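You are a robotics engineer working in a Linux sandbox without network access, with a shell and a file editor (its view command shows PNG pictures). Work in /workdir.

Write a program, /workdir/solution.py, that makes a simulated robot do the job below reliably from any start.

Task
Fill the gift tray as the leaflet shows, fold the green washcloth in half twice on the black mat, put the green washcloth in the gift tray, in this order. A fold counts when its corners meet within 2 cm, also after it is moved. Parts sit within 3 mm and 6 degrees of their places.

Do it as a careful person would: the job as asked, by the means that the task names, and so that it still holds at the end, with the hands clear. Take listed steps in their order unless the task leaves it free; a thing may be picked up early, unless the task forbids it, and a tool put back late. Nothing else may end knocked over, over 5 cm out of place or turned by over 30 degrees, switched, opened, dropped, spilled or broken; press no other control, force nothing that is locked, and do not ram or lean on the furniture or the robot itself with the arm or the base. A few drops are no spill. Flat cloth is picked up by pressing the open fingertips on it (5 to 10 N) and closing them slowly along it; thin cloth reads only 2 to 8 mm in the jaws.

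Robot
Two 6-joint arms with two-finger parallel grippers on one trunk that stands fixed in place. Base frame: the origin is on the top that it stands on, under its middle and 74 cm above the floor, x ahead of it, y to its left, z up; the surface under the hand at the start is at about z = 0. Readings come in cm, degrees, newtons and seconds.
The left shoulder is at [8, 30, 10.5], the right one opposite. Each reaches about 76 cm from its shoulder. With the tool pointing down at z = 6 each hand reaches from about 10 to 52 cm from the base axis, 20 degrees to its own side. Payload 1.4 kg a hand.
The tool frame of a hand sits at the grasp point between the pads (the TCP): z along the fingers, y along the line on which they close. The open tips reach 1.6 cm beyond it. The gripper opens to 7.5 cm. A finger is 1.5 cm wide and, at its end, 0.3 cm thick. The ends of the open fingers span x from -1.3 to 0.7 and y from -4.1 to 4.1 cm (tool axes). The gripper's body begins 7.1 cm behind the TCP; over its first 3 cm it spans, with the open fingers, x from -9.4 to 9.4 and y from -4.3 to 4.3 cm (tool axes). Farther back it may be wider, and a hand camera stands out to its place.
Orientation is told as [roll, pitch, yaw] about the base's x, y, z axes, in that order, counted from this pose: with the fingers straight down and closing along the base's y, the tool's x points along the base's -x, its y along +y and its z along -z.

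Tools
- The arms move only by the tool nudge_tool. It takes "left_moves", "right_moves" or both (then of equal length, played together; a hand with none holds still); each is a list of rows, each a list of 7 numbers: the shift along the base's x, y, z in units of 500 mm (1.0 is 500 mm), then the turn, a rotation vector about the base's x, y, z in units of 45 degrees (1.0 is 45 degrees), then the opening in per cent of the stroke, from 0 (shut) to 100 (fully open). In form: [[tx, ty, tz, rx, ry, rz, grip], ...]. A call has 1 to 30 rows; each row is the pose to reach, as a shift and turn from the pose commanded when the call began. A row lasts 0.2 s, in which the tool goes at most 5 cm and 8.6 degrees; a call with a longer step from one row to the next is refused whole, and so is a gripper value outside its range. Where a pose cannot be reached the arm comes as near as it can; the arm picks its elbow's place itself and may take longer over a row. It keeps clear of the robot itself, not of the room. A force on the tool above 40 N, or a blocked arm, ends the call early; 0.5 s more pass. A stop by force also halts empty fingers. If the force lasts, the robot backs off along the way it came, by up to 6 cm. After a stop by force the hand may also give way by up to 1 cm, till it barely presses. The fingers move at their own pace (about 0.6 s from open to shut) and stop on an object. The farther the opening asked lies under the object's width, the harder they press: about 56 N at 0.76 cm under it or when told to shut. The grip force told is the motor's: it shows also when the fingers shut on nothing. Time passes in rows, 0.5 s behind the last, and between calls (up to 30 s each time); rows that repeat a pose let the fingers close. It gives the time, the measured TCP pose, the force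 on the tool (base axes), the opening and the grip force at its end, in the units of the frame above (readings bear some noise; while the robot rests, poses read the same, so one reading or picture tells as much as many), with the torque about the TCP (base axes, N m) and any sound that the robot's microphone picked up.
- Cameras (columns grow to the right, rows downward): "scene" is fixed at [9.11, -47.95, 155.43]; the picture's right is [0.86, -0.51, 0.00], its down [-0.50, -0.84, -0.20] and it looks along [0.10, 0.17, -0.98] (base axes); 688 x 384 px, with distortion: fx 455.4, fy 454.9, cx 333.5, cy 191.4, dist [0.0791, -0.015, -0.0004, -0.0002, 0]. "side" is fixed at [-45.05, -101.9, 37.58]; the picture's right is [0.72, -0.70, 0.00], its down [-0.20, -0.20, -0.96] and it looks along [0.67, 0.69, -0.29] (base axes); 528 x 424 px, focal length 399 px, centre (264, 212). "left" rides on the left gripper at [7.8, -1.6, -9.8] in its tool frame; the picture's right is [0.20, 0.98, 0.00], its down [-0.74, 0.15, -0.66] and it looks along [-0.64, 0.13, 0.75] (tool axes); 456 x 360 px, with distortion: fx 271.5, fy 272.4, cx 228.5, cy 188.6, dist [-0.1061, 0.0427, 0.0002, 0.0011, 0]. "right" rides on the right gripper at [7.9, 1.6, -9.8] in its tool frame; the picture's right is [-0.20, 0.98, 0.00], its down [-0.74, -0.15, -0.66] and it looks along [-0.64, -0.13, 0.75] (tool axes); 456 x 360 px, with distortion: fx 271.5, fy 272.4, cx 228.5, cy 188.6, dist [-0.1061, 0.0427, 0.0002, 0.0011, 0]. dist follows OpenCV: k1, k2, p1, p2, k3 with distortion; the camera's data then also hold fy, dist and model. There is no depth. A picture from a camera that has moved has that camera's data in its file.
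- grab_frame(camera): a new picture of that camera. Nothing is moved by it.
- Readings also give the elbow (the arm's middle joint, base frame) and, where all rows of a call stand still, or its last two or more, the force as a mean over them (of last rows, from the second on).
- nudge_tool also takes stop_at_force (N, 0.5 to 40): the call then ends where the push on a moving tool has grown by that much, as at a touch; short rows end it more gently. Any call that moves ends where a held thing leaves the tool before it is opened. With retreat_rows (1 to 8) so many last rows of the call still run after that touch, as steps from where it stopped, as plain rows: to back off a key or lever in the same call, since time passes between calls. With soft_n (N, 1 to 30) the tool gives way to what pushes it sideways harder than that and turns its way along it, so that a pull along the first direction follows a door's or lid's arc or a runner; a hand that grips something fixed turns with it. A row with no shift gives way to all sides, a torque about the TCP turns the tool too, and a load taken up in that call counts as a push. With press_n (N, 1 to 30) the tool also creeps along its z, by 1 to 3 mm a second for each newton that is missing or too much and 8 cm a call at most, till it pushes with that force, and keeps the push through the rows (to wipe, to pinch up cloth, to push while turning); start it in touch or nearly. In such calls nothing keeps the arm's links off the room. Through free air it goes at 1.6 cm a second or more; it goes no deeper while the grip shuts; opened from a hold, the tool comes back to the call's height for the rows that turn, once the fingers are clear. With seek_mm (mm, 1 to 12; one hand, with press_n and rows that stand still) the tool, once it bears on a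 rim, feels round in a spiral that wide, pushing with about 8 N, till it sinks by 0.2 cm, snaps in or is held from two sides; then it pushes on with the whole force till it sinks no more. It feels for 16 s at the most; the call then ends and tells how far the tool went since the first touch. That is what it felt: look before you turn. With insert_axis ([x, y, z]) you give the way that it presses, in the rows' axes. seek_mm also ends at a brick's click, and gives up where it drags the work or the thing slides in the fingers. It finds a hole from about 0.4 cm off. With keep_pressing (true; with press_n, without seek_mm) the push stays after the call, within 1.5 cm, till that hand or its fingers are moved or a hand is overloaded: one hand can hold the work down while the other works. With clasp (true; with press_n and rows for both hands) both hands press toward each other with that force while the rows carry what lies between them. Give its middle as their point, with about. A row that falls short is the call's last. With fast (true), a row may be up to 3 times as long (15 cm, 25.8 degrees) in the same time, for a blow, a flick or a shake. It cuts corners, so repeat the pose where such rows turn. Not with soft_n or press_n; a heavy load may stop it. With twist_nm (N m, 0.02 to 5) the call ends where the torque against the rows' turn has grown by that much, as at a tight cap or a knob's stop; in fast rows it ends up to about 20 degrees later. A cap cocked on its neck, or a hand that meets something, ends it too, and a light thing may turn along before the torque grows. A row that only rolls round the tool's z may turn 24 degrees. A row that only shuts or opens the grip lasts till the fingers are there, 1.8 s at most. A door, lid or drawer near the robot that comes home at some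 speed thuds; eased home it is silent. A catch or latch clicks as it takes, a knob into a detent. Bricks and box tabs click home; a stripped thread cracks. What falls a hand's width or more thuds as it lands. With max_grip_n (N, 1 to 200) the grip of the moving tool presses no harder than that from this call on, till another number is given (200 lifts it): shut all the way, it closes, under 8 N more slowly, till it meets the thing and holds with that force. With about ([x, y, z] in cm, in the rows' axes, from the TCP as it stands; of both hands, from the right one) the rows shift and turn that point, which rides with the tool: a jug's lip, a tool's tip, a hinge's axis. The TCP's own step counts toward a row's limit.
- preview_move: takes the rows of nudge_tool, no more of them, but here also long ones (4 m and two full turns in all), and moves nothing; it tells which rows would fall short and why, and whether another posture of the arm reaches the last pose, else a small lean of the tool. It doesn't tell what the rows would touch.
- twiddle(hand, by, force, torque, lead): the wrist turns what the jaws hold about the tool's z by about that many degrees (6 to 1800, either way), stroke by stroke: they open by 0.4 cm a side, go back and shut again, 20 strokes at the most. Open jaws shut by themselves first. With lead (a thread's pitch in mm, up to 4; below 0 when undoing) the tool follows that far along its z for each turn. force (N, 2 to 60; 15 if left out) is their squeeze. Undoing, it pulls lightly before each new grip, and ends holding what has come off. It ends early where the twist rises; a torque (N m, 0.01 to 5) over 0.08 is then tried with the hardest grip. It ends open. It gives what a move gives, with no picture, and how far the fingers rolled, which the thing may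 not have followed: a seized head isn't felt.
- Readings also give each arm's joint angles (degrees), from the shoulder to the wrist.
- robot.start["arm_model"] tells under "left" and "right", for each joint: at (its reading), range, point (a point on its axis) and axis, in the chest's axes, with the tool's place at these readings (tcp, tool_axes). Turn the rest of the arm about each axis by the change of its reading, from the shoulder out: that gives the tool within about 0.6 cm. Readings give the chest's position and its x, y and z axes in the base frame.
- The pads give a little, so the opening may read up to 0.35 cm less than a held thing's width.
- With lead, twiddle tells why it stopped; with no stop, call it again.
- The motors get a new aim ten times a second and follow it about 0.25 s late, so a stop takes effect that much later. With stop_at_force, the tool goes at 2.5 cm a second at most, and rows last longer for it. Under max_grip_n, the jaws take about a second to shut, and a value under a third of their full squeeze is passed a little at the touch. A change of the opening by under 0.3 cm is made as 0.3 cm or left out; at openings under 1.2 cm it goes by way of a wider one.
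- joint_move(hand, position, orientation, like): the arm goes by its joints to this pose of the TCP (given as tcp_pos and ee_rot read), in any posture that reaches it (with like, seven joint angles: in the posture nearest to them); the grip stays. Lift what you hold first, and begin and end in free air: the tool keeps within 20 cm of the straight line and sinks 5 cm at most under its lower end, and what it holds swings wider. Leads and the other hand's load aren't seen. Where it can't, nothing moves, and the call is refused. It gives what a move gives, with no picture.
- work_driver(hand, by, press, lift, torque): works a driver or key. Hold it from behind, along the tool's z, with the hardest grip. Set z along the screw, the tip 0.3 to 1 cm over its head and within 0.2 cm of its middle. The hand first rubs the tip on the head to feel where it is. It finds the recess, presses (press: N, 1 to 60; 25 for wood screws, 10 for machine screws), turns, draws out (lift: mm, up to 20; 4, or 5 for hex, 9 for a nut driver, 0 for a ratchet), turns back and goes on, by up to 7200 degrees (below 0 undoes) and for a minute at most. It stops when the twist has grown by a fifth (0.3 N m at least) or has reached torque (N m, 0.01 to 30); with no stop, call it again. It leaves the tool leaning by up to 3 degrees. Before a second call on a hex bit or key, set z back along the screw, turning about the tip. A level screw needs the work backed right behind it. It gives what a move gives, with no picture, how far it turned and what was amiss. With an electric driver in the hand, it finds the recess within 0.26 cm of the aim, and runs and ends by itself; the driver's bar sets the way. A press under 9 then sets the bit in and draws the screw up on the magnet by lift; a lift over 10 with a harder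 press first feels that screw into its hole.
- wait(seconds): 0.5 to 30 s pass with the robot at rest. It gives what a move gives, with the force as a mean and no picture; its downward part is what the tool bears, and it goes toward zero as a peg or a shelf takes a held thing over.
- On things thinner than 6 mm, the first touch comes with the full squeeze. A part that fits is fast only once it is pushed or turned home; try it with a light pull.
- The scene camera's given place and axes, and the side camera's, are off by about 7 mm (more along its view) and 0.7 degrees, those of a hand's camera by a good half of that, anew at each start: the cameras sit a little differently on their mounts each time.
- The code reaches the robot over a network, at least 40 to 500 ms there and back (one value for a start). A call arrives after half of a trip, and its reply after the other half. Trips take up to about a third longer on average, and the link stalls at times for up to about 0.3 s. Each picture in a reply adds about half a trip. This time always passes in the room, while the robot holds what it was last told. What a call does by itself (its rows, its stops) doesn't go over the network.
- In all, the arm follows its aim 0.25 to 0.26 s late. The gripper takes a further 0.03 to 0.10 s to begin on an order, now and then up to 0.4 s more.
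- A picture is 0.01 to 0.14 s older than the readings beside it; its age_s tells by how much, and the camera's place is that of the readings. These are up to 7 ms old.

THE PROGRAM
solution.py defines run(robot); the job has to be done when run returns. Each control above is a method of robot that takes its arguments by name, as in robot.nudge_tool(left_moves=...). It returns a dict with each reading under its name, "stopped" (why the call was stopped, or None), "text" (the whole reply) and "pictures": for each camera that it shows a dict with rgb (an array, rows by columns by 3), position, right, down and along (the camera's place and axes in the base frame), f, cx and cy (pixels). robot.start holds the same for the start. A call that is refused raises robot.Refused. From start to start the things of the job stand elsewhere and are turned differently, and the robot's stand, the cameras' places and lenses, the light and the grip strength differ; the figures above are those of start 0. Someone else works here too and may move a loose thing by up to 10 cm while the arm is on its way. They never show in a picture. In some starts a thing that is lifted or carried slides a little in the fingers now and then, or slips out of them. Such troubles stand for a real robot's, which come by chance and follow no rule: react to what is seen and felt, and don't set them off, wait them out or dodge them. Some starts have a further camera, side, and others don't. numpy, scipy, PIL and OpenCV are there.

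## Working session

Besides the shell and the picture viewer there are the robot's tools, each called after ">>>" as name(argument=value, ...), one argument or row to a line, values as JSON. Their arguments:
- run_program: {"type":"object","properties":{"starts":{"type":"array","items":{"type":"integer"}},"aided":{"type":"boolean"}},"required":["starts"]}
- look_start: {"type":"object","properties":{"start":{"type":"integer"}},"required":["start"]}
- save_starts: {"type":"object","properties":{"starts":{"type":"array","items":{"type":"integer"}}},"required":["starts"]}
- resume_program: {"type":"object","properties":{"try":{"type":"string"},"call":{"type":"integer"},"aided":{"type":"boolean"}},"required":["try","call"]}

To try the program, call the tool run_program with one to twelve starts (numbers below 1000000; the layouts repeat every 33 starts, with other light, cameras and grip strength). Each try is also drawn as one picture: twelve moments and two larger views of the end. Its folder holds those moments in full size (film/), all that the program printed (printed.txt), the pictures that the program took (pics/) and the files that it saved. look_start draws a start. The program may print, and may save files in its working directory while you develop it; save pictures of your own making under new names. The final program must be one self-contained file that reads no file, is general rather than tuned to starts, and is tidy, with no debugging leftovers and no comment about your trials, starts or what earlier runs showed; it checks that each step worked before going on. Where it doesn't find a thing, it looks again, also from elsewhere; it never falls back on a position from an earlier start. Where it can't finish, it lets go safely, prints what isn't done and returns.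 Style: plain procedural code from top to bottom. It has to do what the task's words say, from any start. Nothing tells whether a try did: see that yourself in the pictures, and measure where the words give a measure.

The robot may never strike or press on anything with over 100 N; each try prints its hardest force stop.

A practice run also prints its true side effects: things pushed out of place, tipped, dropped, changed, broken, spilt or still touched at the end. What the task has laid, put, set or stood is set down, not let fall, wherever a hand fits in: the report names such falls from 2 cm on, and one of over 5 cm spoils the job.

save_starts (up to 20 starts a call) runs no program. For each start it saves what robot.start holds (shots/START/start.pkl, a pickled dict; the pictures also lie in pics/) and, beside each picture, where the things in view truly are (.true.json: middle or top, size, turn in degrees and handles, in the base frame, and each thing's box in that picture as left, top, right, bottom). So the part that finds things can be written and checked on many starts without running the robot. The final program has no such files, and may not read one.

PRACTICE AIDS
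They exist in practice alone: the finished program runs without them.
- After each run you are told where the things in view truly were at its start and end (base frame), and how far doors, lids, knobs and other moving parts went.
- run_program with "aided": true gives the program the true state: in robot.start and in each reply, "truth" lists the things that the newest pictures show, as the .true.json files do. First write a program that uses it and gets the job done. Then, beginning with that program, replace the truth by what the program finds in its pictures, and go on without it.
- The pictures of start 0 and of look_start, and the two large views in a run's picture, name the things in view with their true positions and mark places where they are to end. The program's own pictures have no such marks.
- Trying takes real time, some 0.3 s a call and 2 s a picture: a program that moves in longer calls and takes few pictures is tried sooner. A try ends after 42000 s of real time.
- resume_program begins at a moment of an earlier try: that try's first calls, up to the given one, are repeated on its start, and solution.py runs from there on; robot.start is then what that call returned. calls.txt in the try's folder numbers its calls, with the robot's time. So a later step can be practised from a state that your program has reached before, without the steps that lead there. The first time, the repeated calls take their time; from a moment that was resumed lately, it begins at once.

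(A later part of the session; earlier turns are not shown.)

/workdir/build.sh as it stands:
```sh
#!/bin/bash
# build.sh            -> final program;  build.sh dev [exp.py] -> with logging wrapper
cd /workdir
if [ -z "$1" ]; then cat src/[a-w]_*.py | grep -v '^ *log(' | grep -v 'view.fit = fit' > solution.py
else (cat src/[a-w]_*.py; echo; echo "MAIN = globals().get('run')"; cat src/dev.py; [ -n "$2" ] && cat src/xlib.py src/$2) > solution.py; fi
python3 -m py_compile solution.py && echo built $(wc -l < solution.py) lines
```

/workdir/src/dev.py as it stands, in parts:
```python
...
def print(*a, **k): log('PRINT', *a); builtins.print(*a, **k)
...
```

```bash
cd /workdir && python3 - <<'E'
import glob,re,numpy as np
np.set_printoptions(precision=2,suppress=True,linewidth=200)
S={}
for f in sorted(glob.glob('runs/01[589]_*/out.txt')):
    k=0
    for l in open(f):
        if l.startswith('SEEN'):
            m=re.findall(r'\[([^\[\]]*)\]',l.split('TRUE')[0])
            if len(m)<2: continue
            lay=int(l[5]); k+=lay==4
            S.setdefault((lay,k),[]).append(np.array(m[1].split(),float))
for k,v in S.items():
    v=np.array(v); print(k,len(v),'min',v.min(0),'mean',v.mean(0),'max',v.max(0),'sd',v.std(0))
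E
grep -h "^took" runs/01[4589]_*/out.txt | sort | uniq -c; grep -h "^hover" runs/01[89]_*/out.txt | awk '{print $6}' | sort | uniq -c;  grep -h "^target" runs/01[89]_*/out.txt | awk '{print $2,$3}' | sort | uniq -c
```

```text
(1, 0) 31 min [28.   28.25 28.06 28.32] mean [28.09 28.38 28.16 28.43] max [28.26 28.47 28.29 28.51] sd [0.06 0.05 0.05 0.05]
(2, 0) 31 min [28.04 13.81 27.61 13.35] mean [28.16 13.97 27.81 13.73] max [28.25 14.2  28.32 13.92] sd [0.05 0.09 0.15 0.12]
(4, 1) 31 min [12.56 13.28 12.71 13.11] mean [12.94 13.58 13.03 13.66] max [14.19 13.98 13.51 13.91] sd [0.33 0.17 0.15 0.18]
(4, 2) 31 min [12.55 12.33 10.66 12.46] mean [12.88 13.66 12.1  13.11] max [13.24 14.13 12.74 13.43] sd [0.16 0.32 0.38 0.22]
     47 took blue True
      1 took cream False
     45 took cream True
     27 took glass False
    218 took glass True
      1 took pink False
     53 took pink True
     58 took purple True
      4 False
     84 True
     22 left False
     22 left True
     22 right True
```

```bash
cd /workdir && ./build.sh && cat > lint.py <<'E'
import ast,re
s=open('/workdir/solution.py').read(); t=ast.parse(s)
names=[]
for n in t.body:
    if isinstance(n,(ast.FunctionDef,ast.ClassDef)): names.append(n.name)
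    elif isinstance(n,ast.Assign):
        names+= [x.id for tg in n.targets for x in ast.walk(tg) if isinstance(x,ast.Name)]
    elif isinstance(n,(ast.Import,ast.ImportFrom)): names+=[a.asname or a.name for a in n.names]
print('unused',[n for n in names if len(re.findall(r'\b%s\b'%n,s))<2])
import builtins
for f in t.body:
    if isinstance(f,ast.FunctionDef):
        st={x.id for x in ast.walk(f) if isinstance(x,ast.Name) and isinstance(x.ctx,ast.Store)}|{a.arg for x in ast.walk(f) if isinstance(x,ast.arguments) for a in x.args+[x.vararg,x.kwarg] if a}|{x.name for x in ast.walk(f) if isinstance(x,(ast.FunctionDef,ast.ExceptHandler)) and x is not f and x.name}
        ld={x.id for x in ast.walk(f) if isinstance(x,ast.Name) and isinstance(x.ctx,ast.Load)}
        if st-ld-{'_'}: print('local unused',f.name,st-ld-{'_'})
        if st&set(names): print('shadow',f.name,st&set(names))
        und=ld-st-set(names)-set(dir(builtins))
        if und: print('undefined',f.name,und)
print('long',[i+1 for i,l in enumerate(s.split('\n')) if len(l)>100], 'trail',[i+1 for i,l in enumerate(s.split('\n')) if l!=l.rstrip()])
L=s.split('\n')
print('spacing',[i+1 for i,l in enumerate(L) if l.startswith('# ---') and (L[i-1] or L[i-2])])
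E
python3 lint.py; grep -niE "log\(|truth|debug|dev_|todo|open\(|pickle|start [0-9]|earlier|trial|\.fit\b" solution.py; grep -n "^# ---" solution.py
```

```text
built 2037 lines
unused ['run']
long [] trail []
spacing [2005]
116:# ---------------------------------------------------------------- poses and kinematics
265:# ---------------------------------------------------------------- pictures
367:# ---------------------------------------------------------------- fitting edges
481:# ---------------------------------------------------------------- calibration
601:# ---------------------------------------------------------------- keeping clear
679:# ---------------------------------------------------------------- moving
824:# ---------------------------------------------------------------- finding things
1156:# ---------------------------------------------------------------- looking round
1285:# ---------------------------------------------------------------- glasses and candles
1624:# ---------------------------------------------------------------- seeing the washcloth
1728:# ---------------------------------------------------------------- handling the washcloth
2005:# ---------------------------------------------------------------- the job
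```

```bash
cd /workdir && printf '\n\n' >> src/g_cloth.py && ./build.sh && python3 lint.py && cp solution.py final_v1.py && sed -n '1998,2012p' solution.py
```

```text
built 2039 lines
unused ['run']
long [] trail []
spacing []
                           shift=0.8 * ahead - 0.3 * left + 1.3 * UP)
        if take_cloth({hand: pinch}) and lay_in_bay(hand, pinch):
            if to_box(see_cloth(goals, 4), *bay_box()).max() > 1.0:
                raise GiveUp("the washcloth hangs over the bay's wall")
            return
        corners = see_cloth(corners, 4)
    raise GiveUp('the folded washcloth cannot be pinched')


# ---------------------------------------------------------------- the job

def clear_hands():
    """Sets down whatever a hand still holds, and takes both hands back to where they began."""
    for hand in SIDE:
        if state.opening[hand] == 0:
```

>>> run_program(
  starts=[102,109,110,112,113,114,115,116,117,118,119,120],
)

```text
start 102: the program ran to its end; ended at 400 s after 234 calls; force stops 0; side effects: none; picture: runs/020_start102/film.png
truly, at the start (base frame, cm): votive glass middle [23.8, -60.1, 1.8], turned -84.0 degrees; pink votive candle middle [26.3, -72.8, 3.4], turned 73.0 degrees; votive glass middle [16.4, -54.8, 1.8], turned -17.0 degrees; cream votive candle middle [4.7, -43.8, 3.4], turned -159.0 degrees; votive glass middle [38.2, -68.9, 1.8], turned -93.0 degrees; purple votive candle middle [31.1, -50.9, 3.4], turned 126.0 degrees; votive glass middle [59.6, -54.2, 1.8], turned -100.0 degrees; blue votive candle middle [13.4, -63.0, 3.4], turned 2.0 degrees; green washcloth middle [29.9, 1.4, 0.6], its own corners [[14.9, 15.6, 0.6], [15.6, -12.5, 0.6], [44.0, -12.3, 0.6], [43.3, 15.8,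 0.6]], 100% lying open; black mat top [29.8, 1.5, 0.3], turned -90.0 degrees; gift tray top [28.8, -28.4, 0.6], turned -90.0 degrees; gift tray middle [28.8, -32.0, 1.4], turned -90.0 degrees; leaflet middle [56.7, -25.0, 13.3], turned -90.0 degrees; candle lid middle [72.8, -39.0, 8.2], turned 110.0 degrees; finished candle middle [72.8, -39.0, 4.3], turned 110.0 degrees; waxed wick middle [72.0, -55.9, 6.5], turned 90.0 degrees
truly, at the end (base frame, cm): votive glass middle [37.8, -42.4, 3.4], turned -25.0 degrees; pink votive candle middle [19.8, -42.3, 5.5], turned 150.0 degrees; votive glass middle [31.8, -42.3, 3.4], turned 81.0 degrees; cream votive candle middle [25.8, -42.3, 5.5], turned -33.0 degrees; votive glass middle [25.7, -42.3, 3.4], turned -42.0 degrees; purple votive candle middle [31.8, -42.2, 5.5], turned 168.0 degrees; votive glass middle [19.8, -42.3, 3.4], turned -96.0 degrees; blue votive candle middle [37.8, -42.4, 5.5], turned 84.0 degrees; green washcloth middle [28.9, -26.9, 2.0], its own corners [[23.0, -33.9, 3.7], [23.8, -34.1, 0.9], [23.1, -34.1, 1.5], [23.3, -34.6, 2.0]], 25% lying open; black mat top [29.8, 1.5, 0.3], turned -90.0 degrees; gift tray top [28.8, -28.4, 0.6], turned -90.0 degrees; gift tray middle [28.8, -32.0, 1.4], turned -90.0 degrees; leaflet middle [56.7, -25.0, 13.3], turned -90.0 degrees; candle lid middle [72.8, -39.0, 8.2], turned 110.0 degrees; finished candle middle [72.8, -39.0, 4.3], turned 110.0 degrees; waxed wick middle [72.0, -55.9, 6.5], turned 90.0 degrees
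truly, parts that move: unit button slides from 0 (shut) to 1 (open) mm: -0 at the start, -0 to -0 on the way, -0 at the end; hold button slides from 0 (shut) to 1 (open) mm: -0 at the start, -0 to -0 on the way, -0 at the end; power button slides from 0 (shut) to 1 (open) mm: -0 at the start, -0 to -0 on the way, -0 at the end
Done: the tray is filled and the folded washcloth lies in it.

start 109: the program ran to its end; ended at 422 s after 231 calls; force stops 0; side effects: none; picture: runs/020_start109/film.png
truly, at the start (base frame, cm): votive glass middle [20.8, -64.0, 1.8], turned 147.0 degrees; pink votive candle middle [41.6, -61.8, 3.4], turned -100.0 degrees; votive glass middle [16.6, -54.9, 1.8], turned -114.0 degrees; cream votive candle middle [6.9, -48.9, 3.4], turned 20.0 degrees; votive glass middle [30.2, -51.2, 1.8], turned -49.0 degrees; purple votive candle middle [63.3, -56.8, 3.4], turned 91.0 degrees; votive glass middle [47.2, -53.3, 1.8], turned -33.0 degrees; blue votive candle middle [32.9, -65.4, 3.4], turned 155.0 degrees; green washcloth middle [29.9, 1.4, 0.6], its own corners [[14.9, 15.6, 0.6], [15.6, -12.5, 0.6], [44.0, -12.3, 0.6], [43.3, 15.8, 0.6]], 100% lying open; black mat top [29.8, 1.5, 0.3], turned -90.0 degrees; gift tray top [28.8, -28.4, 0.6], turned -90.0 degrees; probe thermometer middle [9.4, -80.0, 0.9], turned 0.0 degrees; jar lid middle [12.2, -88.8, 8.4], turned -150.0 degrees; candle jar middle [12.2, -88.8, 4.5], turned -150.0 degrees; copper tray middle [9.5, -89.5, 0.7], turned -88.0 degrees; plastic beaker middle [4.9, -90.0, 3.5], turned -58.0 degrees
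truly, at the end (base frame, cm): votive glass middle [25.8, -42.3, 3.4], turned -147.0 degrees; pink votive candle middle [19.9, -42.3, 5.5], turned -79.0 degrees; votive glass middle [31.8, -42.4, 3.4], turned -47.0 degrees; cream votive candle middle [25.9, -42.3, 5.5], turned 105.0 degrees; votive glass middle [37.8, -42.2, 3.4], turned -8.0 degrees; purple votive candle middle [31.8, -42.4, 5.5], turned 97.0 degrees; votive glass middle [19.8, -42.3, 3.4], turned -3.0 degrees; blue votive candle middle [37.9, -42.2, 5.5], turned -152.0 degrees; green washcloth middle [28.3, -27.5, 2.0], its own corners [[23.3, -34.6, 3.2], [23.4, -34.9, 0.9], [23.2, -35.2, 1.4], [23.7, -35.9, 1.5]], 26% lying open; black mat top [29.8, 1.5, 0.3], turned -90.0 degrees; gift tray top [28.8, -28.4, 0.6], turned -90.0 degrees; probe thermometer middle [9.4, -80.0, 0.9], turned 0.0 degrees; jar lid middle [12.2, -88.8, 8.4], turned -150.0 degrees; candle jar middle [12.2, -88.8, 4.5], turned -150.0 degrees; copper tray middle [9.5, -89.5, 0.7], turned -88.0 degrees; gift tray middle [28.8, -32.0, 1.4], turned -90.0 degrees
truly, parts that move: unit button slides from 0 (shut) to 1 (open) mm: -0 at the start, -0 to -0 on the way, -0 at the end; hold button slides from 0 (shut) to 1 (open) mm: -0 at the start, -0 to -0 on the way, -0 at the end; power button slides from 0 (shut) to 1 (open) mm: -0 at the start, -0 to -0 on the way, -0 at the end
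Done: the tray is filled and the folded washcloth lies in it.

start 110: the program ran to its end; ended at 417 s after 233 calls; force stops 0; side effects: none; picture: runs/020_start110/film.png
truly, at the start (base frame, cm): votive glass middle [45.0, -70.2, 1.8], turned -4.0 degrees; pink votive candle middle [39.4, -58.7, 3.4], turned -59.0 degrees; votive glass middle [5.5, -47.8, 1.8], turned -130.0 degrees; cream votive candle middle [37.5, -51.3, 3.4], turned 83.0 degrees; votive glass middle [15.1, -52.8, 1.8], turned -149.0 degrees; purple votive candle middle [30.7, -61.0, 3.4], turned 167.0 degrees; votive glass middle [28.1, -71.2, 1.8], turned -75.0 degrees; blue votive candle middle [11.9, -64.5, 3.4], turned 26.0 degrees; green washcloth middle [30.2, 0.7, 0.6], its own corners [[14.9, 14.6, 0.6], [16.2, -13.5, 0.6], [44.6, -12.7, 0.6], [43.3, 15.4, 0.6]], 100% lying open; black mat top [29.8, 1.5, 0.3], turned -90.0 degrees; gift tray top [28.8, -28.4, 0.6], turned -90.0 degrees; probe thermometer middle [9.4, -80.0, 0.9], turned 0.0 degrees; jar lid middle [12.2, -88.8, 8.4], turned -150.0 degrees; candle jar middle [12.2, -88.8, 4.5], turned -150.0 degrees; gift tray middle [28.8, -32.0, 1.4], turned -90.0 degrees; copper tray middle [9.5, -89.5, 0.7], turned -88.0 degrees
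truly, at the end (base frame, cm): votive glass middle [19.8, -42.3, 3.4], turned 25.0 degrees; pink votive candle middle [19.8, -42.2, 5.5], turned 3.0 degrees; votive glass middle [31.8, -42.4, 3.4], turned -34.0 degrees; cream votive candle middle [25.9, -42.2, 5.5], turned 124.0 degrees; votive glass middle [37.8, -42.3, 3.4], turned -79.0 degrees; purple votive candle middle [31.8, -42.3, 5.5], turned -136.0 degrees; votive glass middle [25.8, -42.3, 3.4], turned -11.0 degrees; blue votive candle middle [37.7, -42.3, 5.5], turned 107.0 degrees; green washcloth middle [29.2, -26.8, 2.0], its own corners [[23.2, -33.7, 3.7], [23.6, -33.8, 0.9], [23.2, -33.8, 1.7], [23.6, -34.4, 1.9]], 26% lying open; black mat top [29.8, 1.5, 0.3], turned -90.0 degrees; gift tray top [28.8, -28.4, 0.6], turned -90.0 degrees; probe thermometer middle [9.4, -80.0, 0.9], turned 0.0 degrees; jar lid middle [12.2, -88.8, 8.4], turned -150.0 degrees; candle jar middle [12.2, -88.8, 4.5], turned -150.0 degrees; copper tray middle [9.5, -89.5, 0.7], turned -88.0 degrees; gift tray middle [28.8, -32.0, 1.4], turned -90.0 degrees
truly, parts that move: unit button slides from 0 (shut) to 1 (open) mm: -0 at the start, -0 to -0 on the way, -0 at the end; hold button slides from 0 (shut) to 1 (open) mm: -0 at the start, -0 to -0 on the way, -0 at the end; power button slides from 0 (shut) to 1 (open) mm: -0 at the start, -0 to -0 on the way, -0 at the end
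Done: the tray is filled and the folded washcloth lies in it.

start 112: the program ran to its end; ended at 391 s after 215 calls; force stops 0; side effects: none; picture: runs/020_start112/film.png
truly, at the start (base frame, cm): votive glass middle [11.4, -13.8, 1.8], turned 115.0 degrees; pink votive candle middle [21.2, -30.0, 3.4], turned 126.0 degrees; votive glass middle [27.4, -20.6, 1.8], turned 86.0 degrees; cream votive candle middle [40.4, -20.9, 3.4], turned -73.0 degrees; votive glass middle [54.9, -22.4, 1.8], turned 16.0 degrees; purple votive candle middle [33.2, -41.9, 3.4], turned 178.0 degrees; votive glass middle [31.2, -30.9, 1.8], turned 52.0 degrees; blue votive candle middle [22.0, -37.7, 3.4], turned 178.0 degrees; green washcloth middle [29.9, 31.4, 0.6], its own corners [[14.9, 45.6, 0.6], [15.6, 17.5, 0.6], [44.0, 17.7, 0.6], [43.3, 45.8, 0.6]], 100% lying open; black mat top [29.8, 31.5, 0.3], turned -90.0 degrees; gift tray top [28.8, 1.6, 0.6], turned -90.0 degrees; leaflet middle [56.3, 6.6, 13.3], turned -91.0 degrees; gift tray middle [28.8, -2.0, 1.4], turned -90.0 degrees; waxed wick middle [72.0, -30.7, 6.5], turned 90.0 degrees; waxed wick middle [72.0, -25.9, 6.5], turned 90.0 degrees; waxed wick middle [72.0, -35.5, 6.5], turned 90.0 degrees
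truly, at the end (base frame, cm): votive glass middle [25.7, -12.3, 3.4], turned 77.0 degrees; pink votive candle middle [19.7, -12.4, 5.5], turned 146.0 degrees; votive glass middle [19.7, -12.3, 3.4], turned 17.0 degrees; cream votive candle middle [25.7, -12.4, 5.5], turned -88.0 degrees; votive glass middle [31.8, -12.3, 3.4], turned 8.0 degrees; purple votive candle middle [31.8, -12.3, 5.5], turned -142.0 degrees; votive glass middle [37.7, -12.3, 3.4], turned 52.0 degrees; blue votive candle middle [37.6, -12.4, 5.5], turned -150.0 degrees; green washcloth middle [29.3, 4.1, 2.1], its own corners [[23.4, -3.0, 2.6], [25.5, -2.4, 0.9], [23.9, -3.4, 0.9], [24.0, -4.3, 1.1]], 26% lying open; black mat top [29.8, 31.5, 0.3], turned -90.0 degrees; gift tray top [28.8, 1.6, 0.6], turned -90.0 degrees; gift tray middle [28.8, -2.0, 1.4], turned -90.0 degrees; leaflet middle [56.3, 6.6, 13.3], turned -91.0 degrees; waxed wick middle [72.0, -30.7, 6.5], turned 90.0 degrees; waxed wick middle [72.0, -25.9, 6.5], turned 90.0 degrees; waxed wick middle [72.0, -35.5, 6.5], turned 90.0 degrees
truly, parts that move: power button slides from 0 (shut) to 1 (open) mm: -0 at the start, -0 to -0 on the way, -0 at the end; unit button slides from 0 (shut) to 1 (open) mm: -0 at the start, -0 to -0 on the way, -0 at the end; hold button slides from 0 (shut) to 1 (open) mm: -0 at the start, -0 to -0 on the way, -0 at the end
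Done: the tray is filled and the folded washcloth lies in it.

start 113: the program ran to its end; ended at 394 s after 231 calls; force stops 0; side effects: none; picture: runs/020_start113/film.png
truly, at the start (base frame, cm): votive glass middle [27.6, -71.9, 1.8], turned -5.0 degrees; pink votive candle middle [13.2, -56.8, 3.4], turned -3.0 degrees; votive glass middle [20.9, -61.3, 1.8], turned 79.0 degrees; cream votive candle middle [55.8, -54.8, 3.4], turned -159.0 degrees; votive glass middle [22.1, -52.6, 1.8], turned 134.0 degrees; purple votive candle middle [40.2, -62.1, 3.4], turned -21.0 degrees; votive glass middle [30.7, -54.0, 1.8], turned 100.0 degrees; blue votive candle middle [39.3, -53.4, 3.4], turned 31.0 degrees; green washcloth middle [29.9, 1.4, 0.6], its own corners [[14.9, 15.6, 0.6], [15.6, -12.5, 0.6], [44.0, -12.3, 0.6], [43.3, 15.8, 0.6]], 100% lying open; black mat top [29.8, 1.5, 0.3], turned -90.0 degrees; gift tray top [28.8, -28.4, 0.6], turned -90.0 degrees; probe thermometer middle [9.4, -80.0, 0.9], turned 0.0 degrees; jar lid middle [12.2, -88.8, 8.4], turned -150.0 degrees; candle jar middle [12.2, -88.8, 4.5], turned -150.0 degrees; gift tray middle [28.8, -32.0, 1.4], turned -90.0 degrees; copper tray middle [9.5, -89.5, 0.7], turned -88.0 degrees
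truly, at the end (base frame, cm): votive glass middle [25.8, -42.3, 3.4], turned 53.0 degrees; pink votive candle middle [19.8, -42.2, 5.5], turned 75.0 degrees; votive glass middle [37.7, -42.3, 3.4], turned 145.0 degrees; cream votive candle middle [25.8, -42.2, 5.5], turned -148.0 degrees; votive glass middle [31.7, -42.3, 3.4], turned -170.0 degrees; purple votive candle middle [31.7, -42.3, 5.5], turned 23.0 degrees; votive glass middle [19.8, -42.3, 3.4], turned 110.0 degrees; blue votive candle middle [37.7, -42.2, 5.5], turned 77.0 degrees; green washcloth middle [29.2, -27.1, 2.1], its own corners [[23.4, -33.8, 3.5], [23.8, -34.3, 0.9], [23.2, -34.3, 1.5], [23.8, -35.2, 1.5]], 26% lying open; black mat top [29.8, 1.5, 0.3], turned -90.0 degrees; gift tray top [28.8, -28.4, 0.6], turned -90.0 degrees; probe thermometer middle [9.4, -80.0, 0.9], turned 0.0 degrees; jar lid middle [12.2, -88.8, 8.4], turned -150.0 degrees; candle jar middle [12.2, -88.8, 4.5], turned -150.0 degrees; copper tray middle [9.5, -89.5, 0.7], turned -88.0 degrees; gift tray middle [28.8, -32.0, 1.4], turned -90.0 degrees
truly, parts that move: unit button slides from 0 (shut) to 1 (open) mm: -0 at the start, -0 to -0 on the way, -0 at the end; hold button slides from 0 (shut) to 1 (open) mm: -0 at the start, -0 to -0 on the way, -0 at the end; power button slides from 0 (shut) to 1 (open) mm: -0 at the start, -0 to -0 on the way, -0 at the end
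Done: the tray is filled and the folded washcloth lies in it.

start 114: the program ran to its end; ended at 377 s after 231 calls; force stops 0; side effects: none; picture: runs/020_start114/film.png
truly, at the start (base frame, cm): votive glass middle [5.2, -51.2, 1.8], turned -110.0 degrees; pink votive candle middle [14.6, -66.6, 3.4], turned -71.0 degrees; votive glass middle [25.5, -71.1, 1.8], turned -21.0 degrees; cream votive candle middle [26.3, -60.2, 3.4], turned -26.0 degrees; votive glass middle [31.2, -52.8, 1.8], turned -174.0 degrees; purple votive candle middle [35.2, -70.6, 3.4], turned 126.0 degrees; votive glass middle [48.1, -53.2, 1.8], turned 24.0 degrees; blue votive candle middle [4.1, -43.0, 3.4], turned -138.0 degrees; green washcloth middle [29.9, 1.4, 0.6], its own corners [[14.9, 15.6, 0.6], [15.6, -12.5, 0.6], [44.0, -12.3, 0.6], [43.3, 15.8, 0.6]], 100% lying open; black mat top [29.8, 1.5, 0.3], turned -90.0 degrees; gift tray top [28.8, -28.4, 0.6], turned -90.0 degrees; gift tray middle [28.8, -32.0, 1.4], turned -90.0 degrees; leaflet middle [56.7, -25.0, 13.3], turned -90.0 degrees; candle lid middle [72.8, -39.0, 8.2], turned 110.0 degrees; finished candle middle [72.8, -39.0, 4.3], turned 110.0 degrees; waxed wick middle [72.0, -55.9, 6.5], turned 90.0 degrees
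truly, at the end (base frame, cm): votive glass middle [31.7, -42.2, 3.4], turned -18.0 degrees; pink votive candle middle [19.7, -42.2, 5.5], turned 7.0 degrees; votive glass middle [25.8, -42.2, 3.4], turned 44.0 degrees; cream votive candle middle [25.8, -42.2, 5.5], turned 30.0 degrees; votive glass middle [37.7, -42.2, 3.4], turned -132.0 degrees; purple votive candle middle [31.7, -42.1, 5.5], turned -180.0 degrees; votive glass middle [19.8, -42.3, 3.4], turned 53.0 degrees; blue votive candle middle [37.8, -42.2, 5.5], turned -13.0 degrees; green washcloth middle [29.2, -27.2, 1.9], its own corners [[23.4, -33.9, 3.3], [23.8, -34.1, 0.9], [23.2, -34.3, 1.5], [23.7, -35.3, 1.6]], 26% lying open; black mat top [29.8, 1.5, 0.3], turned -90.0 degrees; gift tray top [28.8, -28.4, 0.6], turned -90.0 degrees; gift tray middle [28.8, -32.0, 1.4], turned -90.0 degrees; leaflet middle [56.7, -25.0, 13.3], turned -90.0 degrees; candle lid middle [72.8, -39.0, 8.2], turned 110.0 degrees; finished candle middle [72.8, -39.0, 4.3], turned 110.0 degrees; waxed wick middle [72.0, -55.9, 6.5], turned 90.0 degrees
truly, parts that move: unit button slides from 0 (shut) to 1 (open) mm: -0 at the start, -0 to -0 on the way, -0 at the end; hold button slides from 0 (shut) to 1 (open) mm: -0 at the start, -0 to -0 on the way, -0 at the end; power button slides from 0 (shut) to 1 (open) mm: -0 at the start, -0 to -0 on the way, -0 at the end
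Done: the tray is filled and the folded washcloth lies in it.

start 115: the program ran to its end; ended at 469 s after 251 calls; force stops 0; side effects: none; picture: runs/020_start115/film.png
truly, at the start (base frame, cm): votive glass middle [9.9, -68.8, 1.8], turned -145.0 degrees; pink votive candle middle [39.4, -61.2, 3.4], turned 155.0 degrees; votive glass middle [59.3, -62.5, 1.8], turned 94.0 degrees; cream votive candle middle [31.2, -67.2, 3.4], turned 0.0 degrees; votive glass middle [35.0, -52.3, 1.8], turned 35.0 degrees; purple votive candle middle [31.7, -60.4, 3.4], turned 140.0 degrees; votive glass middle [60.5, -54.0, 1.8], turned 159.0 degrees; blue votive candle middle [9.9, -42.6, 3.4], turned 119.0 degrees; green washcloth middle [29.9, 1.4, 0.6], its own corners [[14.9, 15.6, 0.6], [15.6, -12.5, 0.6], [44.0, -12.3, 0.6], [43.3, 15.8, 0.6]], 100% lying open; black mat top [29.8, 1.5, 0.3], turned -90.0 degrees; gift tray top [28.8, -28.4, 0.6], turned -90.0 degrees; probe thermometer middle [9.4, -80.0, 0.9], turned 0.0 degrees; jar lid middle [12.2, -88.8, 8.4], turned -150.0 degrees; candle jar middle [12.2, -88.8, 4.5], turned -150.0 degrees; copper tray middle [9.5, -89.5, 0.7], turned -88.0 degrees; plastic beaker middle [4.9, -90.0, 3.5], turned -58.0 degrees
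truly, at the end (base frame, cm): votive glass middle [37.8, -42.3, 3.4], turned -61.0 degrees; pink votive candle middle [19.8, -42.2, 5.5], turned -163.0 degrees; votive glass middle [19.7, -42.3, 3.4], turned 105.0 degrees; cream votive candle middle [25.9, -42.2, 5.5], turned 76.0 degrees; votive glass middle [31.8, -42.3, 3.4], turned 77.0 degrees; purple votive candle middle [31.7, -42.3, 5.5], turned -120.0 degrees; votive glass middle [25.8, -42.2, 3.4], turned 144.0 degrees; blue votive candle middle [37.7, -42.3, 5.5], turned -139.0 degrees; green washcloth middle [29.3, -27.3, 1.9], its own corners [[23.5, -34.1, 3.7], [23.8, -34.1, 0.9], [23.6, -35.0, 1.1], [23.6, -35.2, 1.7]], 27% lying open; black mat top [29.8, 1.5, 0.3], turned -90.0 degrees; gift tray top [28.8, -28.4, 0.6], turned -90.0 degrees; probe thermometer middle [9.4, -80.0, 0.9], turned 0.0 degrees; jar lid middle [12.2, -88.8, 8.4], turned -150.0 degrees; candle jar middle [12.2, -88.8, 4.5], turned -150.0 degrees; copper tray middle [9.5, -89.5, 0.7], turned -88.0 degrees; gift tray middle [28.8, -32.0, 1.4], turned -90.0 degrees
truly, parts that move: unit button slides from 0 (shut) to 1 (open) mm: -0 at the start, -0 to -0 on the way, -0 at the end; hold button slides from 0 (shut) to 1 (open) mm: -0 at the start, -0 to -0 on the way, -0 at the end; power button slides from 0 (shut) to 1 (open) mm: -0 at the start, -0 to -0 on the way, -0 at the end
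Done: the tray is filled and the folded washcloth lies in it.

start 116: the program ran to its end; ended at 457 s after 253 calls; force stops 0; side effects: none; picture: runs/020_start116/film.png
truly, at the start (base frame, cm): votive glass middle [8.9, -50.4, 1.8], turned 89.0 degrees; pink votive candle middle [45.3, -65.8, 3.4], turned -150.0 degrees; votive glass middle [24.3, -59.0, 1.8], turned 54.0 degrees; cream votive candle middle [2.9, -67.0, 3.4], turned -32.0 degrees; votive glass middle [35.5, -61.1, 1.8], turned 42.0 degrees; purple votive candle middle [34.1, -52.9, 3.4], turned -52.0 degrees; votive glass middle [50.6, -56.5, 1.8], turned 45.0 degrees; blue votive candle middle [22.1, -68.5, 3.4], turned -178.0 degrees; green washcloth middle [29.9, 1.4, 0.6], its own corners [[14.9, 15.6, 0.6], [15.6, -12.5, 0.6], [44.0, -12.3, 0.6], [43.3, 15.8, 0.6]], 100% lying open; black mat top [29.8, 1.5, 0.3], turned -90.0 degrees; gift tray top [28.8, -28.4, 0.6], turned -90.0 degrees; probe thermometer middle [9.4, -80.0, 0.9], turned 0.0 degrees; jar lid middle [12.2, -88.8, 8.4], turned -150.0 degrees; candle jar middle [12.2, -88.8, 4.5], turned -150.0 degrees; copper tray middle [9.5, -89.5, 0.7], turned -88.0 degrees; plastic beaker middle [4.9, -90.0, 3.5], turned -58.0 degrees
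truly, at the end (base frame, cm): votive glass middle [31.8, -42.3, 3.4], turned 167.0 degrees; pink votive candle middle [19.9, -42.3, 5.5], turned -105.0 degrees; votive glass middle [25.8, -42.3, 3.4], turned 102.0 degrees; cream votive candle middle [25.7, -42.2, 5.5], turned 68.0 degrees; votive glass middle [37.8, -42.3, 3.4], turned 89.0 degrees; purple votive candle middle [31.9, -42.2, 5.5], turned -12.0 degrees; votive glass middle [19.8, -42.4, 3.4], turned 77.0 degrees; blue votive candle middle [37.8, -42.2, 5.5], turned -111.0 degrees; green washcloth middle [28.7, -27.3, 2.0], its own corners [[24.0, -35.3, 3.4], [23.8, -34.5, 0.9], [23.7, -35.5, 1.1], [24.0, -35.6, 1.7]], 26% lying open; black mat top [29.8, 1.5, 0.3], turned -90.0 degrees; gift tray top [28.8, -28.4, 0.6], turned -90.0 degrees; probe thermometer middle [9.4, -80.0, 0.9], turned 0.0 degrees; jar lid middle [12.2, -88.8, 8.4], turned -150.0 degrees; candle jar middle [12.2, -88.8, 4.5], turned -150.0 degrees; copper tray middle [9.5, -89.5, 0.7], turned -88.0 degrees; gift tray middle [28.8, -32.0, 1.4], turned -90.0 degrees
truly, parts that move: unit button slides from 0 (shut) to 1 (open) mm: -0 at the start, -0 to -0 on the way, -0 at the end; hold button slides from 0 (shut) to 1 (open) mm: -0 at the start, -0 to -0 on the way, -0 at the end; power button slides from 0 (shut) to 1 (open) mm: -0 at the start, -0 to -0 on the way, -0 at the end
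Done: the tray is filled and the folded washcloth lies in it.

start 117: the program ran to its end; ended at 404 s after 222 calls; force stops 0; side effects: none; picture: runs/020_start117/film.png
truly, at the start (base frame, cm): votive glass middle [47.1, -56.2, 1.8], turned -99.0 degrees; pink votive candle middle [32.6, -68.6, 3.4], turned 132.0 degrees; votive glass middle [25.3, -57.5, 1.8], turned 62.0 degrees; cream votive candle middle [4.3, -61.6, 3.4], turned -149.0 degrees; votive glass middle [44.0, -72.8, 1.8], turned -12.0 degrees; purple votive candle middle [37.5, -60.1, 3.4], turned 118.0 degrees; votive glass middle [18.5, -66.0, 1.8], turned 51.0 degrees; blue votive candle middle [14.5, -55.2, 3.4], turned 77.0 degrees; green washcloth middle [29.9, 1.4, 0.6], its own corners [[14.9, 15.6, 0.6], [15.6, -12.5, 0.6], [44.0, -12.3, 0.6], [43.3, 15.8, 0.6]], 100% lying open; black mat top [29.8, 1.5, 0.3], turned -90.0 degrees; gift tray top [28.8, -28.4, 0.6], turned -90.0 degrees; probe thermometer middle [9.4, -80.0, 0.9], turned 0.0 degrees; jar lid middle [12.2, -88.8, 8.4], turned -150.0 degrees; candle jar middle [12.2, -88.8, 4.5], turned -150.0 degrees; plastic beaker middle [4.9, -90.0, 3.5], turned -58.0 degrees; copper tray middle [9.5, -89.5, 0.7], turned -88.0 degrees
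truly, at the end (base frame, cm): votive glass middle [25.8, -42.2, 3.4], turned -65.0 degrees; pink votive candle middle [19.7, -42.1, 5.5], turned -171.0 degrees; votive glass middle [37.7, -42.3, 3.4], turned 118.0 degrees; cream votive candle middle [25.8, -42.1, 5.5], turned -55.0 degrees; votive glass middle [19.8, -42.2, 3.4], turned 59.0 degrees; purple votive candle middle [31.8, -42.3, 5.5], turned 143.0 degrees; votive glass middle [31.8, -42.2, 3.4], turned 123.0 degrees; blue votive candle middle [37.7, -42.2, 5.5], turned 150.0 degrees; green washcloth middle [29.0, -27.0, 2.0], its own corners [[23.3, -33.7, 3.4], [23.8, -34.1, 0.9], [23.0, -34.3, 1.5], [23.7, -35.3, 1.4]], 26% lying open; black mat top [29.8, 1.5, 0.3], turned -90.0 degrees; gift tray top [28.8, -28.4, 0.6], turned -90.0 degrees; probe thermometer middle [9.4, -80.0, 0.9], turned 0.0 degrees; unit button middle [0.8, -79.5, 1.8], slid to -0.0 (shut 0.0, open 0.1); jar lid middle [12.2, -88.8, 8.4], turned -150.0 degrees; candle jar middle [12.2, -88.8, 4.5], turned -150.0 degrees; plastic beaker middle [4.9, -90.0, 3.5], turned -58.0 degrees
truly, parts that move: unit button slides from 0 (shut) to 1 (open) mm: -0 at the start, -0 to -0 on the way, -0 at the end; power button slides from 0 (shut) to 1 (open) mm: -0 at the start, -0 to -0 on the way, -0 at the end; hold button slides from 0 (shut) to 1 (open) mm: -0 at the start, -0 to -0 on the way, -0 at the end
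Done: the tray is filled and the folded washcloth lies in it.

start 118: the program ran to its end; ended at 515 s after 270 calls; force stops 0; side effects: none; picture: runs/020_start118/film.png
truly, at the start (base frame, cm): votive glass middle [35.7, -24.2, 1.8], turned 9.0 degrees; pink votive candle middle [19.0, -39.6, 3.4], turned 53.0 degrees; votive glass middle [44.7, -40.7, 1.8], turned -91.0 degrees; cream votive candle middle [49.3, -26.6, 3.4], turned 111.0 degrees; votive glass middle [24.9, -22.3, 1.8], turned 18.0 degrees; purple votive candle middle [16.7, -24.6, 3.4], turned 151.0 degrees; votive glass middle [11.7, -13.1, 1.8], turned 172.0 degrees; blue votive candle middle [-4.0, -13.9, 3.4], turned -118.0 degrees; green washcloth middle [29.9, 31.4, 0.6], its own corners [[14.9, 45.6, 0.6], [15.6, 17.5, 0.6], [44.0, 17.7, 0.6], [43.3, 45.8, 0.6]], 100% lying open; black mat top [29.8, 31.5, 0.3], turned -90.0 degrees; gift tray top [28.8, 1.6, 0.6], turned -90.0 degrees; gift tray middle [28.8, -2.0, 1.4], turned -90.0 degrees; leaflet middle [56.7, 5.0, 13.3], turned -90.0 degrees; waxed wick middle [72.0, -30.7, 6.5], turned 90.0 degrees; waxed wick middle [72.0, -25.9, 6.5], turned 90.0 degrees; waxed wick middle [72.0, -35.5, 6.5], turned 90.0 degrees
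truly, at the end (base frame, cm): votive glass middle [37.8, -12.3, 3.4], turned -3.0 degrees; pink votive candle middle [19.8, -12.2, 5.5], turned 97.0 degrees; votive glass middle [31.8, -12.2, 3.4], turned -76.0 degrees; cream votive candle middle [26.0, -12.3, 5.5], turned 126.0 degrees; votive glass middle [25.9, -12.3, 3.4], turned -3.0 degrees; purple votive candle middle [31.8, -12.3, 5.5], turned 155.0 degrees; votive glass middle [19.8, -12.3, 3.4], turned 175.0 degrees; blue votive candle middle [37.9, -12.4, 5.5], turned 107.0 degrees; green washcloth middle [29.3, 3.7, 2.0], its own corners [[23.7, -3.3, 3.4], [23.7, -3.0, 0.9], [23.3, -3.0, 1.6], [23.5, -4.3, 1.8]], 27% lying open; black mat top [29.8, 31.5, 0.3], turned -90.0 degrees; gift tray top [28.8, 1.6, 0.6], turned -90.0 degrees; gift tray middle [28.8, -2.0, 1.4], turned -90.0 degrees; leaflet middle [56.7, 5.0, 13.3], turned -90.0 degrees; waxed wick middle [72.0, -30.7, 6.5], turned 90.0 degrees; waxed wick middle [72.0, -25.9, 6.5], turned 90.0 degrees; waxed wick middle [72.0, -35.5, 6.5], turned 90.0 degrees
truly, parts that move: power button slides from 0 (shut) to 1 (open) mm: -0 at the start, -0 to -0 on the way, -0 at the end; unit button slides from 0 (shut) to 1 (open) mm: -0 at the start, -0 to -0 on the way, -0 at the end; hold button slides from 0 (shut) to 1 (open) mm: -0 at the start, -0 to -0 on the way, -0 at the end; dial turns from 0 (shut) to 355 (open) degrees: 0 at the start, 0 to 0 on the way, 0 at the end
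Done: the tray is filled and the folded washcloth lies in it.

start 119: the program ran to its end; ended at 402 s after 239 calls; force stops 0; side effects: none; picture: runs/020_start119/film.png
truly, at the start (base frame, cm): votive glass middle [16.1, -67.0, 1.8], turned 87.0 degrees; pink votive candle middle [17.5, -58.4, 3.4], turned -101.0 degrees; votive glass middle [26.3, -57.7, 1.8], turned -62.0 degrees; cream votive candle middle [11.7, -40.8, 3.4], turned 97.0 degrees; votive glass middle [37.1, -54.2, 1.8], turned -99.0 degrees; purple votive candle middle [32.3, -68.5, 3.4], turned 59.0 degrees; votive glass middle [43.7, -64.8, 1.8], turned -66.0 degrees; blue votive candle middle [54.0, -55.5, 3.4], turned -113.0 degrees; green washcloth middle [29.9, 1.4, 0.6], its own corners [[14.9, 15.6, 0.6], [15.6, -12.5, 0.6], [44.0, -12.3, 0.6], [43.3, 15.8, 0.6]], 100% lying open; black mat top [29.8, 1.5, 0.3], turned -90.0 degrees; gift tray top [28.8, -28.4, 0.6], turned -90.0 degrees; probe thermometer middle [9.4, -80.0, 0.9], turned 0.0 degrees; gift tray middle [28.8, -32.0, 1.4], turned -90.0 degrees; jar lid middle [12.2, -88.8, 8.4], turned -150.0 degrees; candle jar middle [12.2, -88.8, 4.5], turned -150.0 degrees; plastic beaker middle [4.9, -90.0, 3.5], turned -58.0 degrees
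truly, at the end (base frame, cm): votive glass middle [25.9, -42.2, 3.4], turned 164.0 degrees; pink votive candle middle [19.9, -42.2, 5.5], turned -31.0 degrees; votive glass middle [31.7, -42.3, 3.4], turned -7.0 degrees; cream votive candle middle [25.9, -42.2, 5.5], turned -167.0 degrees; votive glass middle [37.8, -42.4, 3.4], turned -59.0 degrees; purple votive candle middle [31.7, -42.4, 5.5], turned 122.0 degrees; votive glass middle [19.8, -42.3, 3.4], turned -22.0 degrees; blue votive candle middle [37.9, -42.3, 5.5], turned -83.0 degrees; green washcloth middle [28.7, -27.1, 2.0], its own corners [[22.9, -33.9, 3.5], [23.5, -34.3, 0.9], [23.1, -34.5, 1.5], [23.6, -35.3, 1.7]], 26% lying open; black mat top [29.8, 1.5, 0.3], turned -90.0 degrees; gift tray top [28.8, -28.4, 0.6], turned -90.0 degrees; probe thermometer middle [9.4, -80.0, 0.9], turned 0.0 degrees; gift tray middle [28.8, -32.0, 1.4], turned -90.0 degrees; jar lid middle [12.2, -88.8, 8.4], turned -150.0 degrees; candle jar middle [12.2, -88.8, 4.5], turned -150.0 degrees; plastic beaker middle [4.9, -90.0, 3.5], turned -58.0 degrees
truly, parts that move: unit button slides from 0 (shut) to 1 (open) mm: -0 at the start, -0 to -0 on the way, -0 at the end; hold button slides from 0 (shut) to 1 (open) mm: -0 at the start, -0 to -0 on the way, -0 at the end; power button slides from 0 (shut) to 1 (open) mm: -0 at the start, -0 to -0 on the way, -0 at the end
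Done: the tray is filled and the folded washcloth lies in it.

start 120: the program ran to its end; ended at 389 s after 227 calls; force stops 0; side effects: none; picture: runs/020_start120/film.png
truly, at the start (base frame, cm): votive glass middle [25.8, -53.8, 1.8], turned 122.0 degrees; pink votive candle middle [13.2, -52.1, 3.4], turned -4.0 degrees; votive glass middle [0.0, -56.9, 1.8], turned -127.0 degrees; cream votive candle middle [10.6, -71.2, 3.4], turned -54.0 degrees; votive glass middle [20.6, -69.5, 1.8], turned -76.0 degrees; purple votive candle middle [50.7, -55.3, 3.4], turned -120.0 degrees; votive glass middle [15.5, -60.7, 1.8], turned -93.0 degrees; blue votive candle middle [47.5, -68.8, 3.4], turned -4.0 degrees; green washcloth middle [29.9, 1.4, 0.6], its own corners [[14.9, 15.6, 0.6], [15.6, -12.5, 0.6], [44.0, -12.3, 0.6], [43.3, 15.8, 0.6]], 100% lying open; black mat top [29.8, 1.5, 0.3], turned -90.0 degrees; gift tray top [28.8, -28.4, 0.6], turned -90.0 degrees; gift tray middle [28.8, -32.0, 1.4], turned -90.0 degrees; leaflet middle [56.7, -25.0, 13.3], turned -90.0 degrees; candle lid middle [72.8, -39.0, 8.2], turned 110.0 degrees; finished candle middle [72.8, -39.0, 4.3], turned 110.0 degrees; hot plate plug middle [76.2, 23.0, 6.2], turned 90.0 degrees
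truly, at the end (base frame, cm): votive glass middle [31.8, -42.3, 3.4], turned 173.0 degrees; pink votive candle middle [19.8, -42.2, 5.5], turned 69.0 degrees; votive glass middle [19.8, -42.3, 3.4], turned -24.0 degrees; cream votive candle middle [25.8, -42.2, 5.5], turned 30.0 degrees; votive glass middle [37.7, -42.3, 3.4], turned -6.0 degrees; purple votive candle middle [31.7, -42.3, 5.5], turned -111.0 degrees; votive glass middle [25.7, -42.3, 3.4], turned -20.0 degrees; blue votive candle middle [37.8, -42.4, 5.5], turned 39.0 degrees; green washcloth middle [29.0, -27.0, 2.0], its own corners [[23.0, -34.1, 3.4], [23.6, -33.9, 0.9], [23.3, -34.4, 1.4], [23.4, -34.8, 1.8]], 26% lying open; black mat top [29.8, 1.5, 0.3], turned -90.0 degrees; gift tray top [28.8, -28.4, 0.6], turned -90.0 degrees; leaflet middle [56.7, -25.0, 13.3], turned -90.0 degrees; gift tray middle [28.8, -32.0, 1.4], turned -90.0 degrees; candle lid middle [72.8, -39.0, 8.2], turned 110.0 degrees; finished candle middle [72.8, -39.0, 4.3], turned 110.0 degrees; hot plate plug middle [76.2, 23.0, 6.2], turned 90.0 degrees
truly, parts that move: unit button slides from 0 (shut) to 1 (open) mm: -0 at the start, -0 to -0 on the way, -0 at the end; hold button slides from 0 (shut) to 1 (open) mm: -0 at the start, -0 to -0 on the way, -0 at the end; power button slides from 0 (shut) to 1 (open) mm: -0 at the start, -0 to -0 on the way, -0 at the end
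Done: the tray is filled and the folded washcloth lies in it.
```

```bash
cd /workdir; tail -32 runs/020_start112/calls.txt | cut -c1-200; ls runs/020_start112/pics | tail -24 | tr '\n' ' '; cat mont.py
```

```text
184 337.6 s nudge_tool
185 338.5 s nudge_tool
186 340.5 s nudge_tool
187 342.5 s nudge_tool
188 342.6 s grab_frame
189 347.8 s nudge_tool
190 347.9 s grab_frame
191 350.2 s nudge_tool
192 350.3 s grab_frame
193 352.6 s nudge_tool
194 352.7 s grab_frame
195 355.4 s nudge_tool
196 355.5 s grab_frame
197 356.6 s nudge_tool
198 358.3 s nudge_tool
199 361.5 s nudge_tool
200 364.9 s nudge_tool
201 367.0 s nudge_tool
202 368.1 s nudge_tool
203 370.5 s nudge_tool
204 371.9 s nudge_tool
205 374.6 s nudge_tool
206 374.7 s grab_frame
207 376.9 s nudge_tool
208 377.0 s grab_frame
209 379.7 s nudge_tool
210 383.0 s nudge_tool
211 383.1 s grab_frame
212 386.1 s nudge_tool
213 386.2 s grab_frame
214 389.7 s nudge_tool
215 391.4 s nudge_tool
206_left.json 206_left.png 208_left.json 208_left.png 215_left.json 215_left.png 221_left.json 221_left.png 223_left.json 223_left.png 225_left.json 225_left.png 227_left.json 227_left.png 229_left.json 229_left.png 240_left.json 240_left.png 242_left.json 242_left.png 246_right.json 246_right.png 248_right.json 248_right.png import cv2,numpy as np,pickle
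def montage(ims,cols,out=None):
    h=max(i.shape[0] for i in ims); w=max(i.shape[1] for i in ims)
    rows=(len(ims)+cols-1)//cols
    M=np.zeros((rows*h,cols*w,3),np.uint8)
    for k,i in enumerate(ims):
        M[k//cols*h:k//cols*h+i.shape[0],k%cols*w:k%cols*w+i.shape[1]]=i
    if out: cv2.imwrite(out,M)
    return M
def lab(im,t):
    im=im.copy(); cv2.putText(im,str(t),(5,20),0,0.7,(0,255,255),2); return im
def start(s): return pickle.load(open(f'/workdir/shots/{s}/start.pkl','rb'))
```

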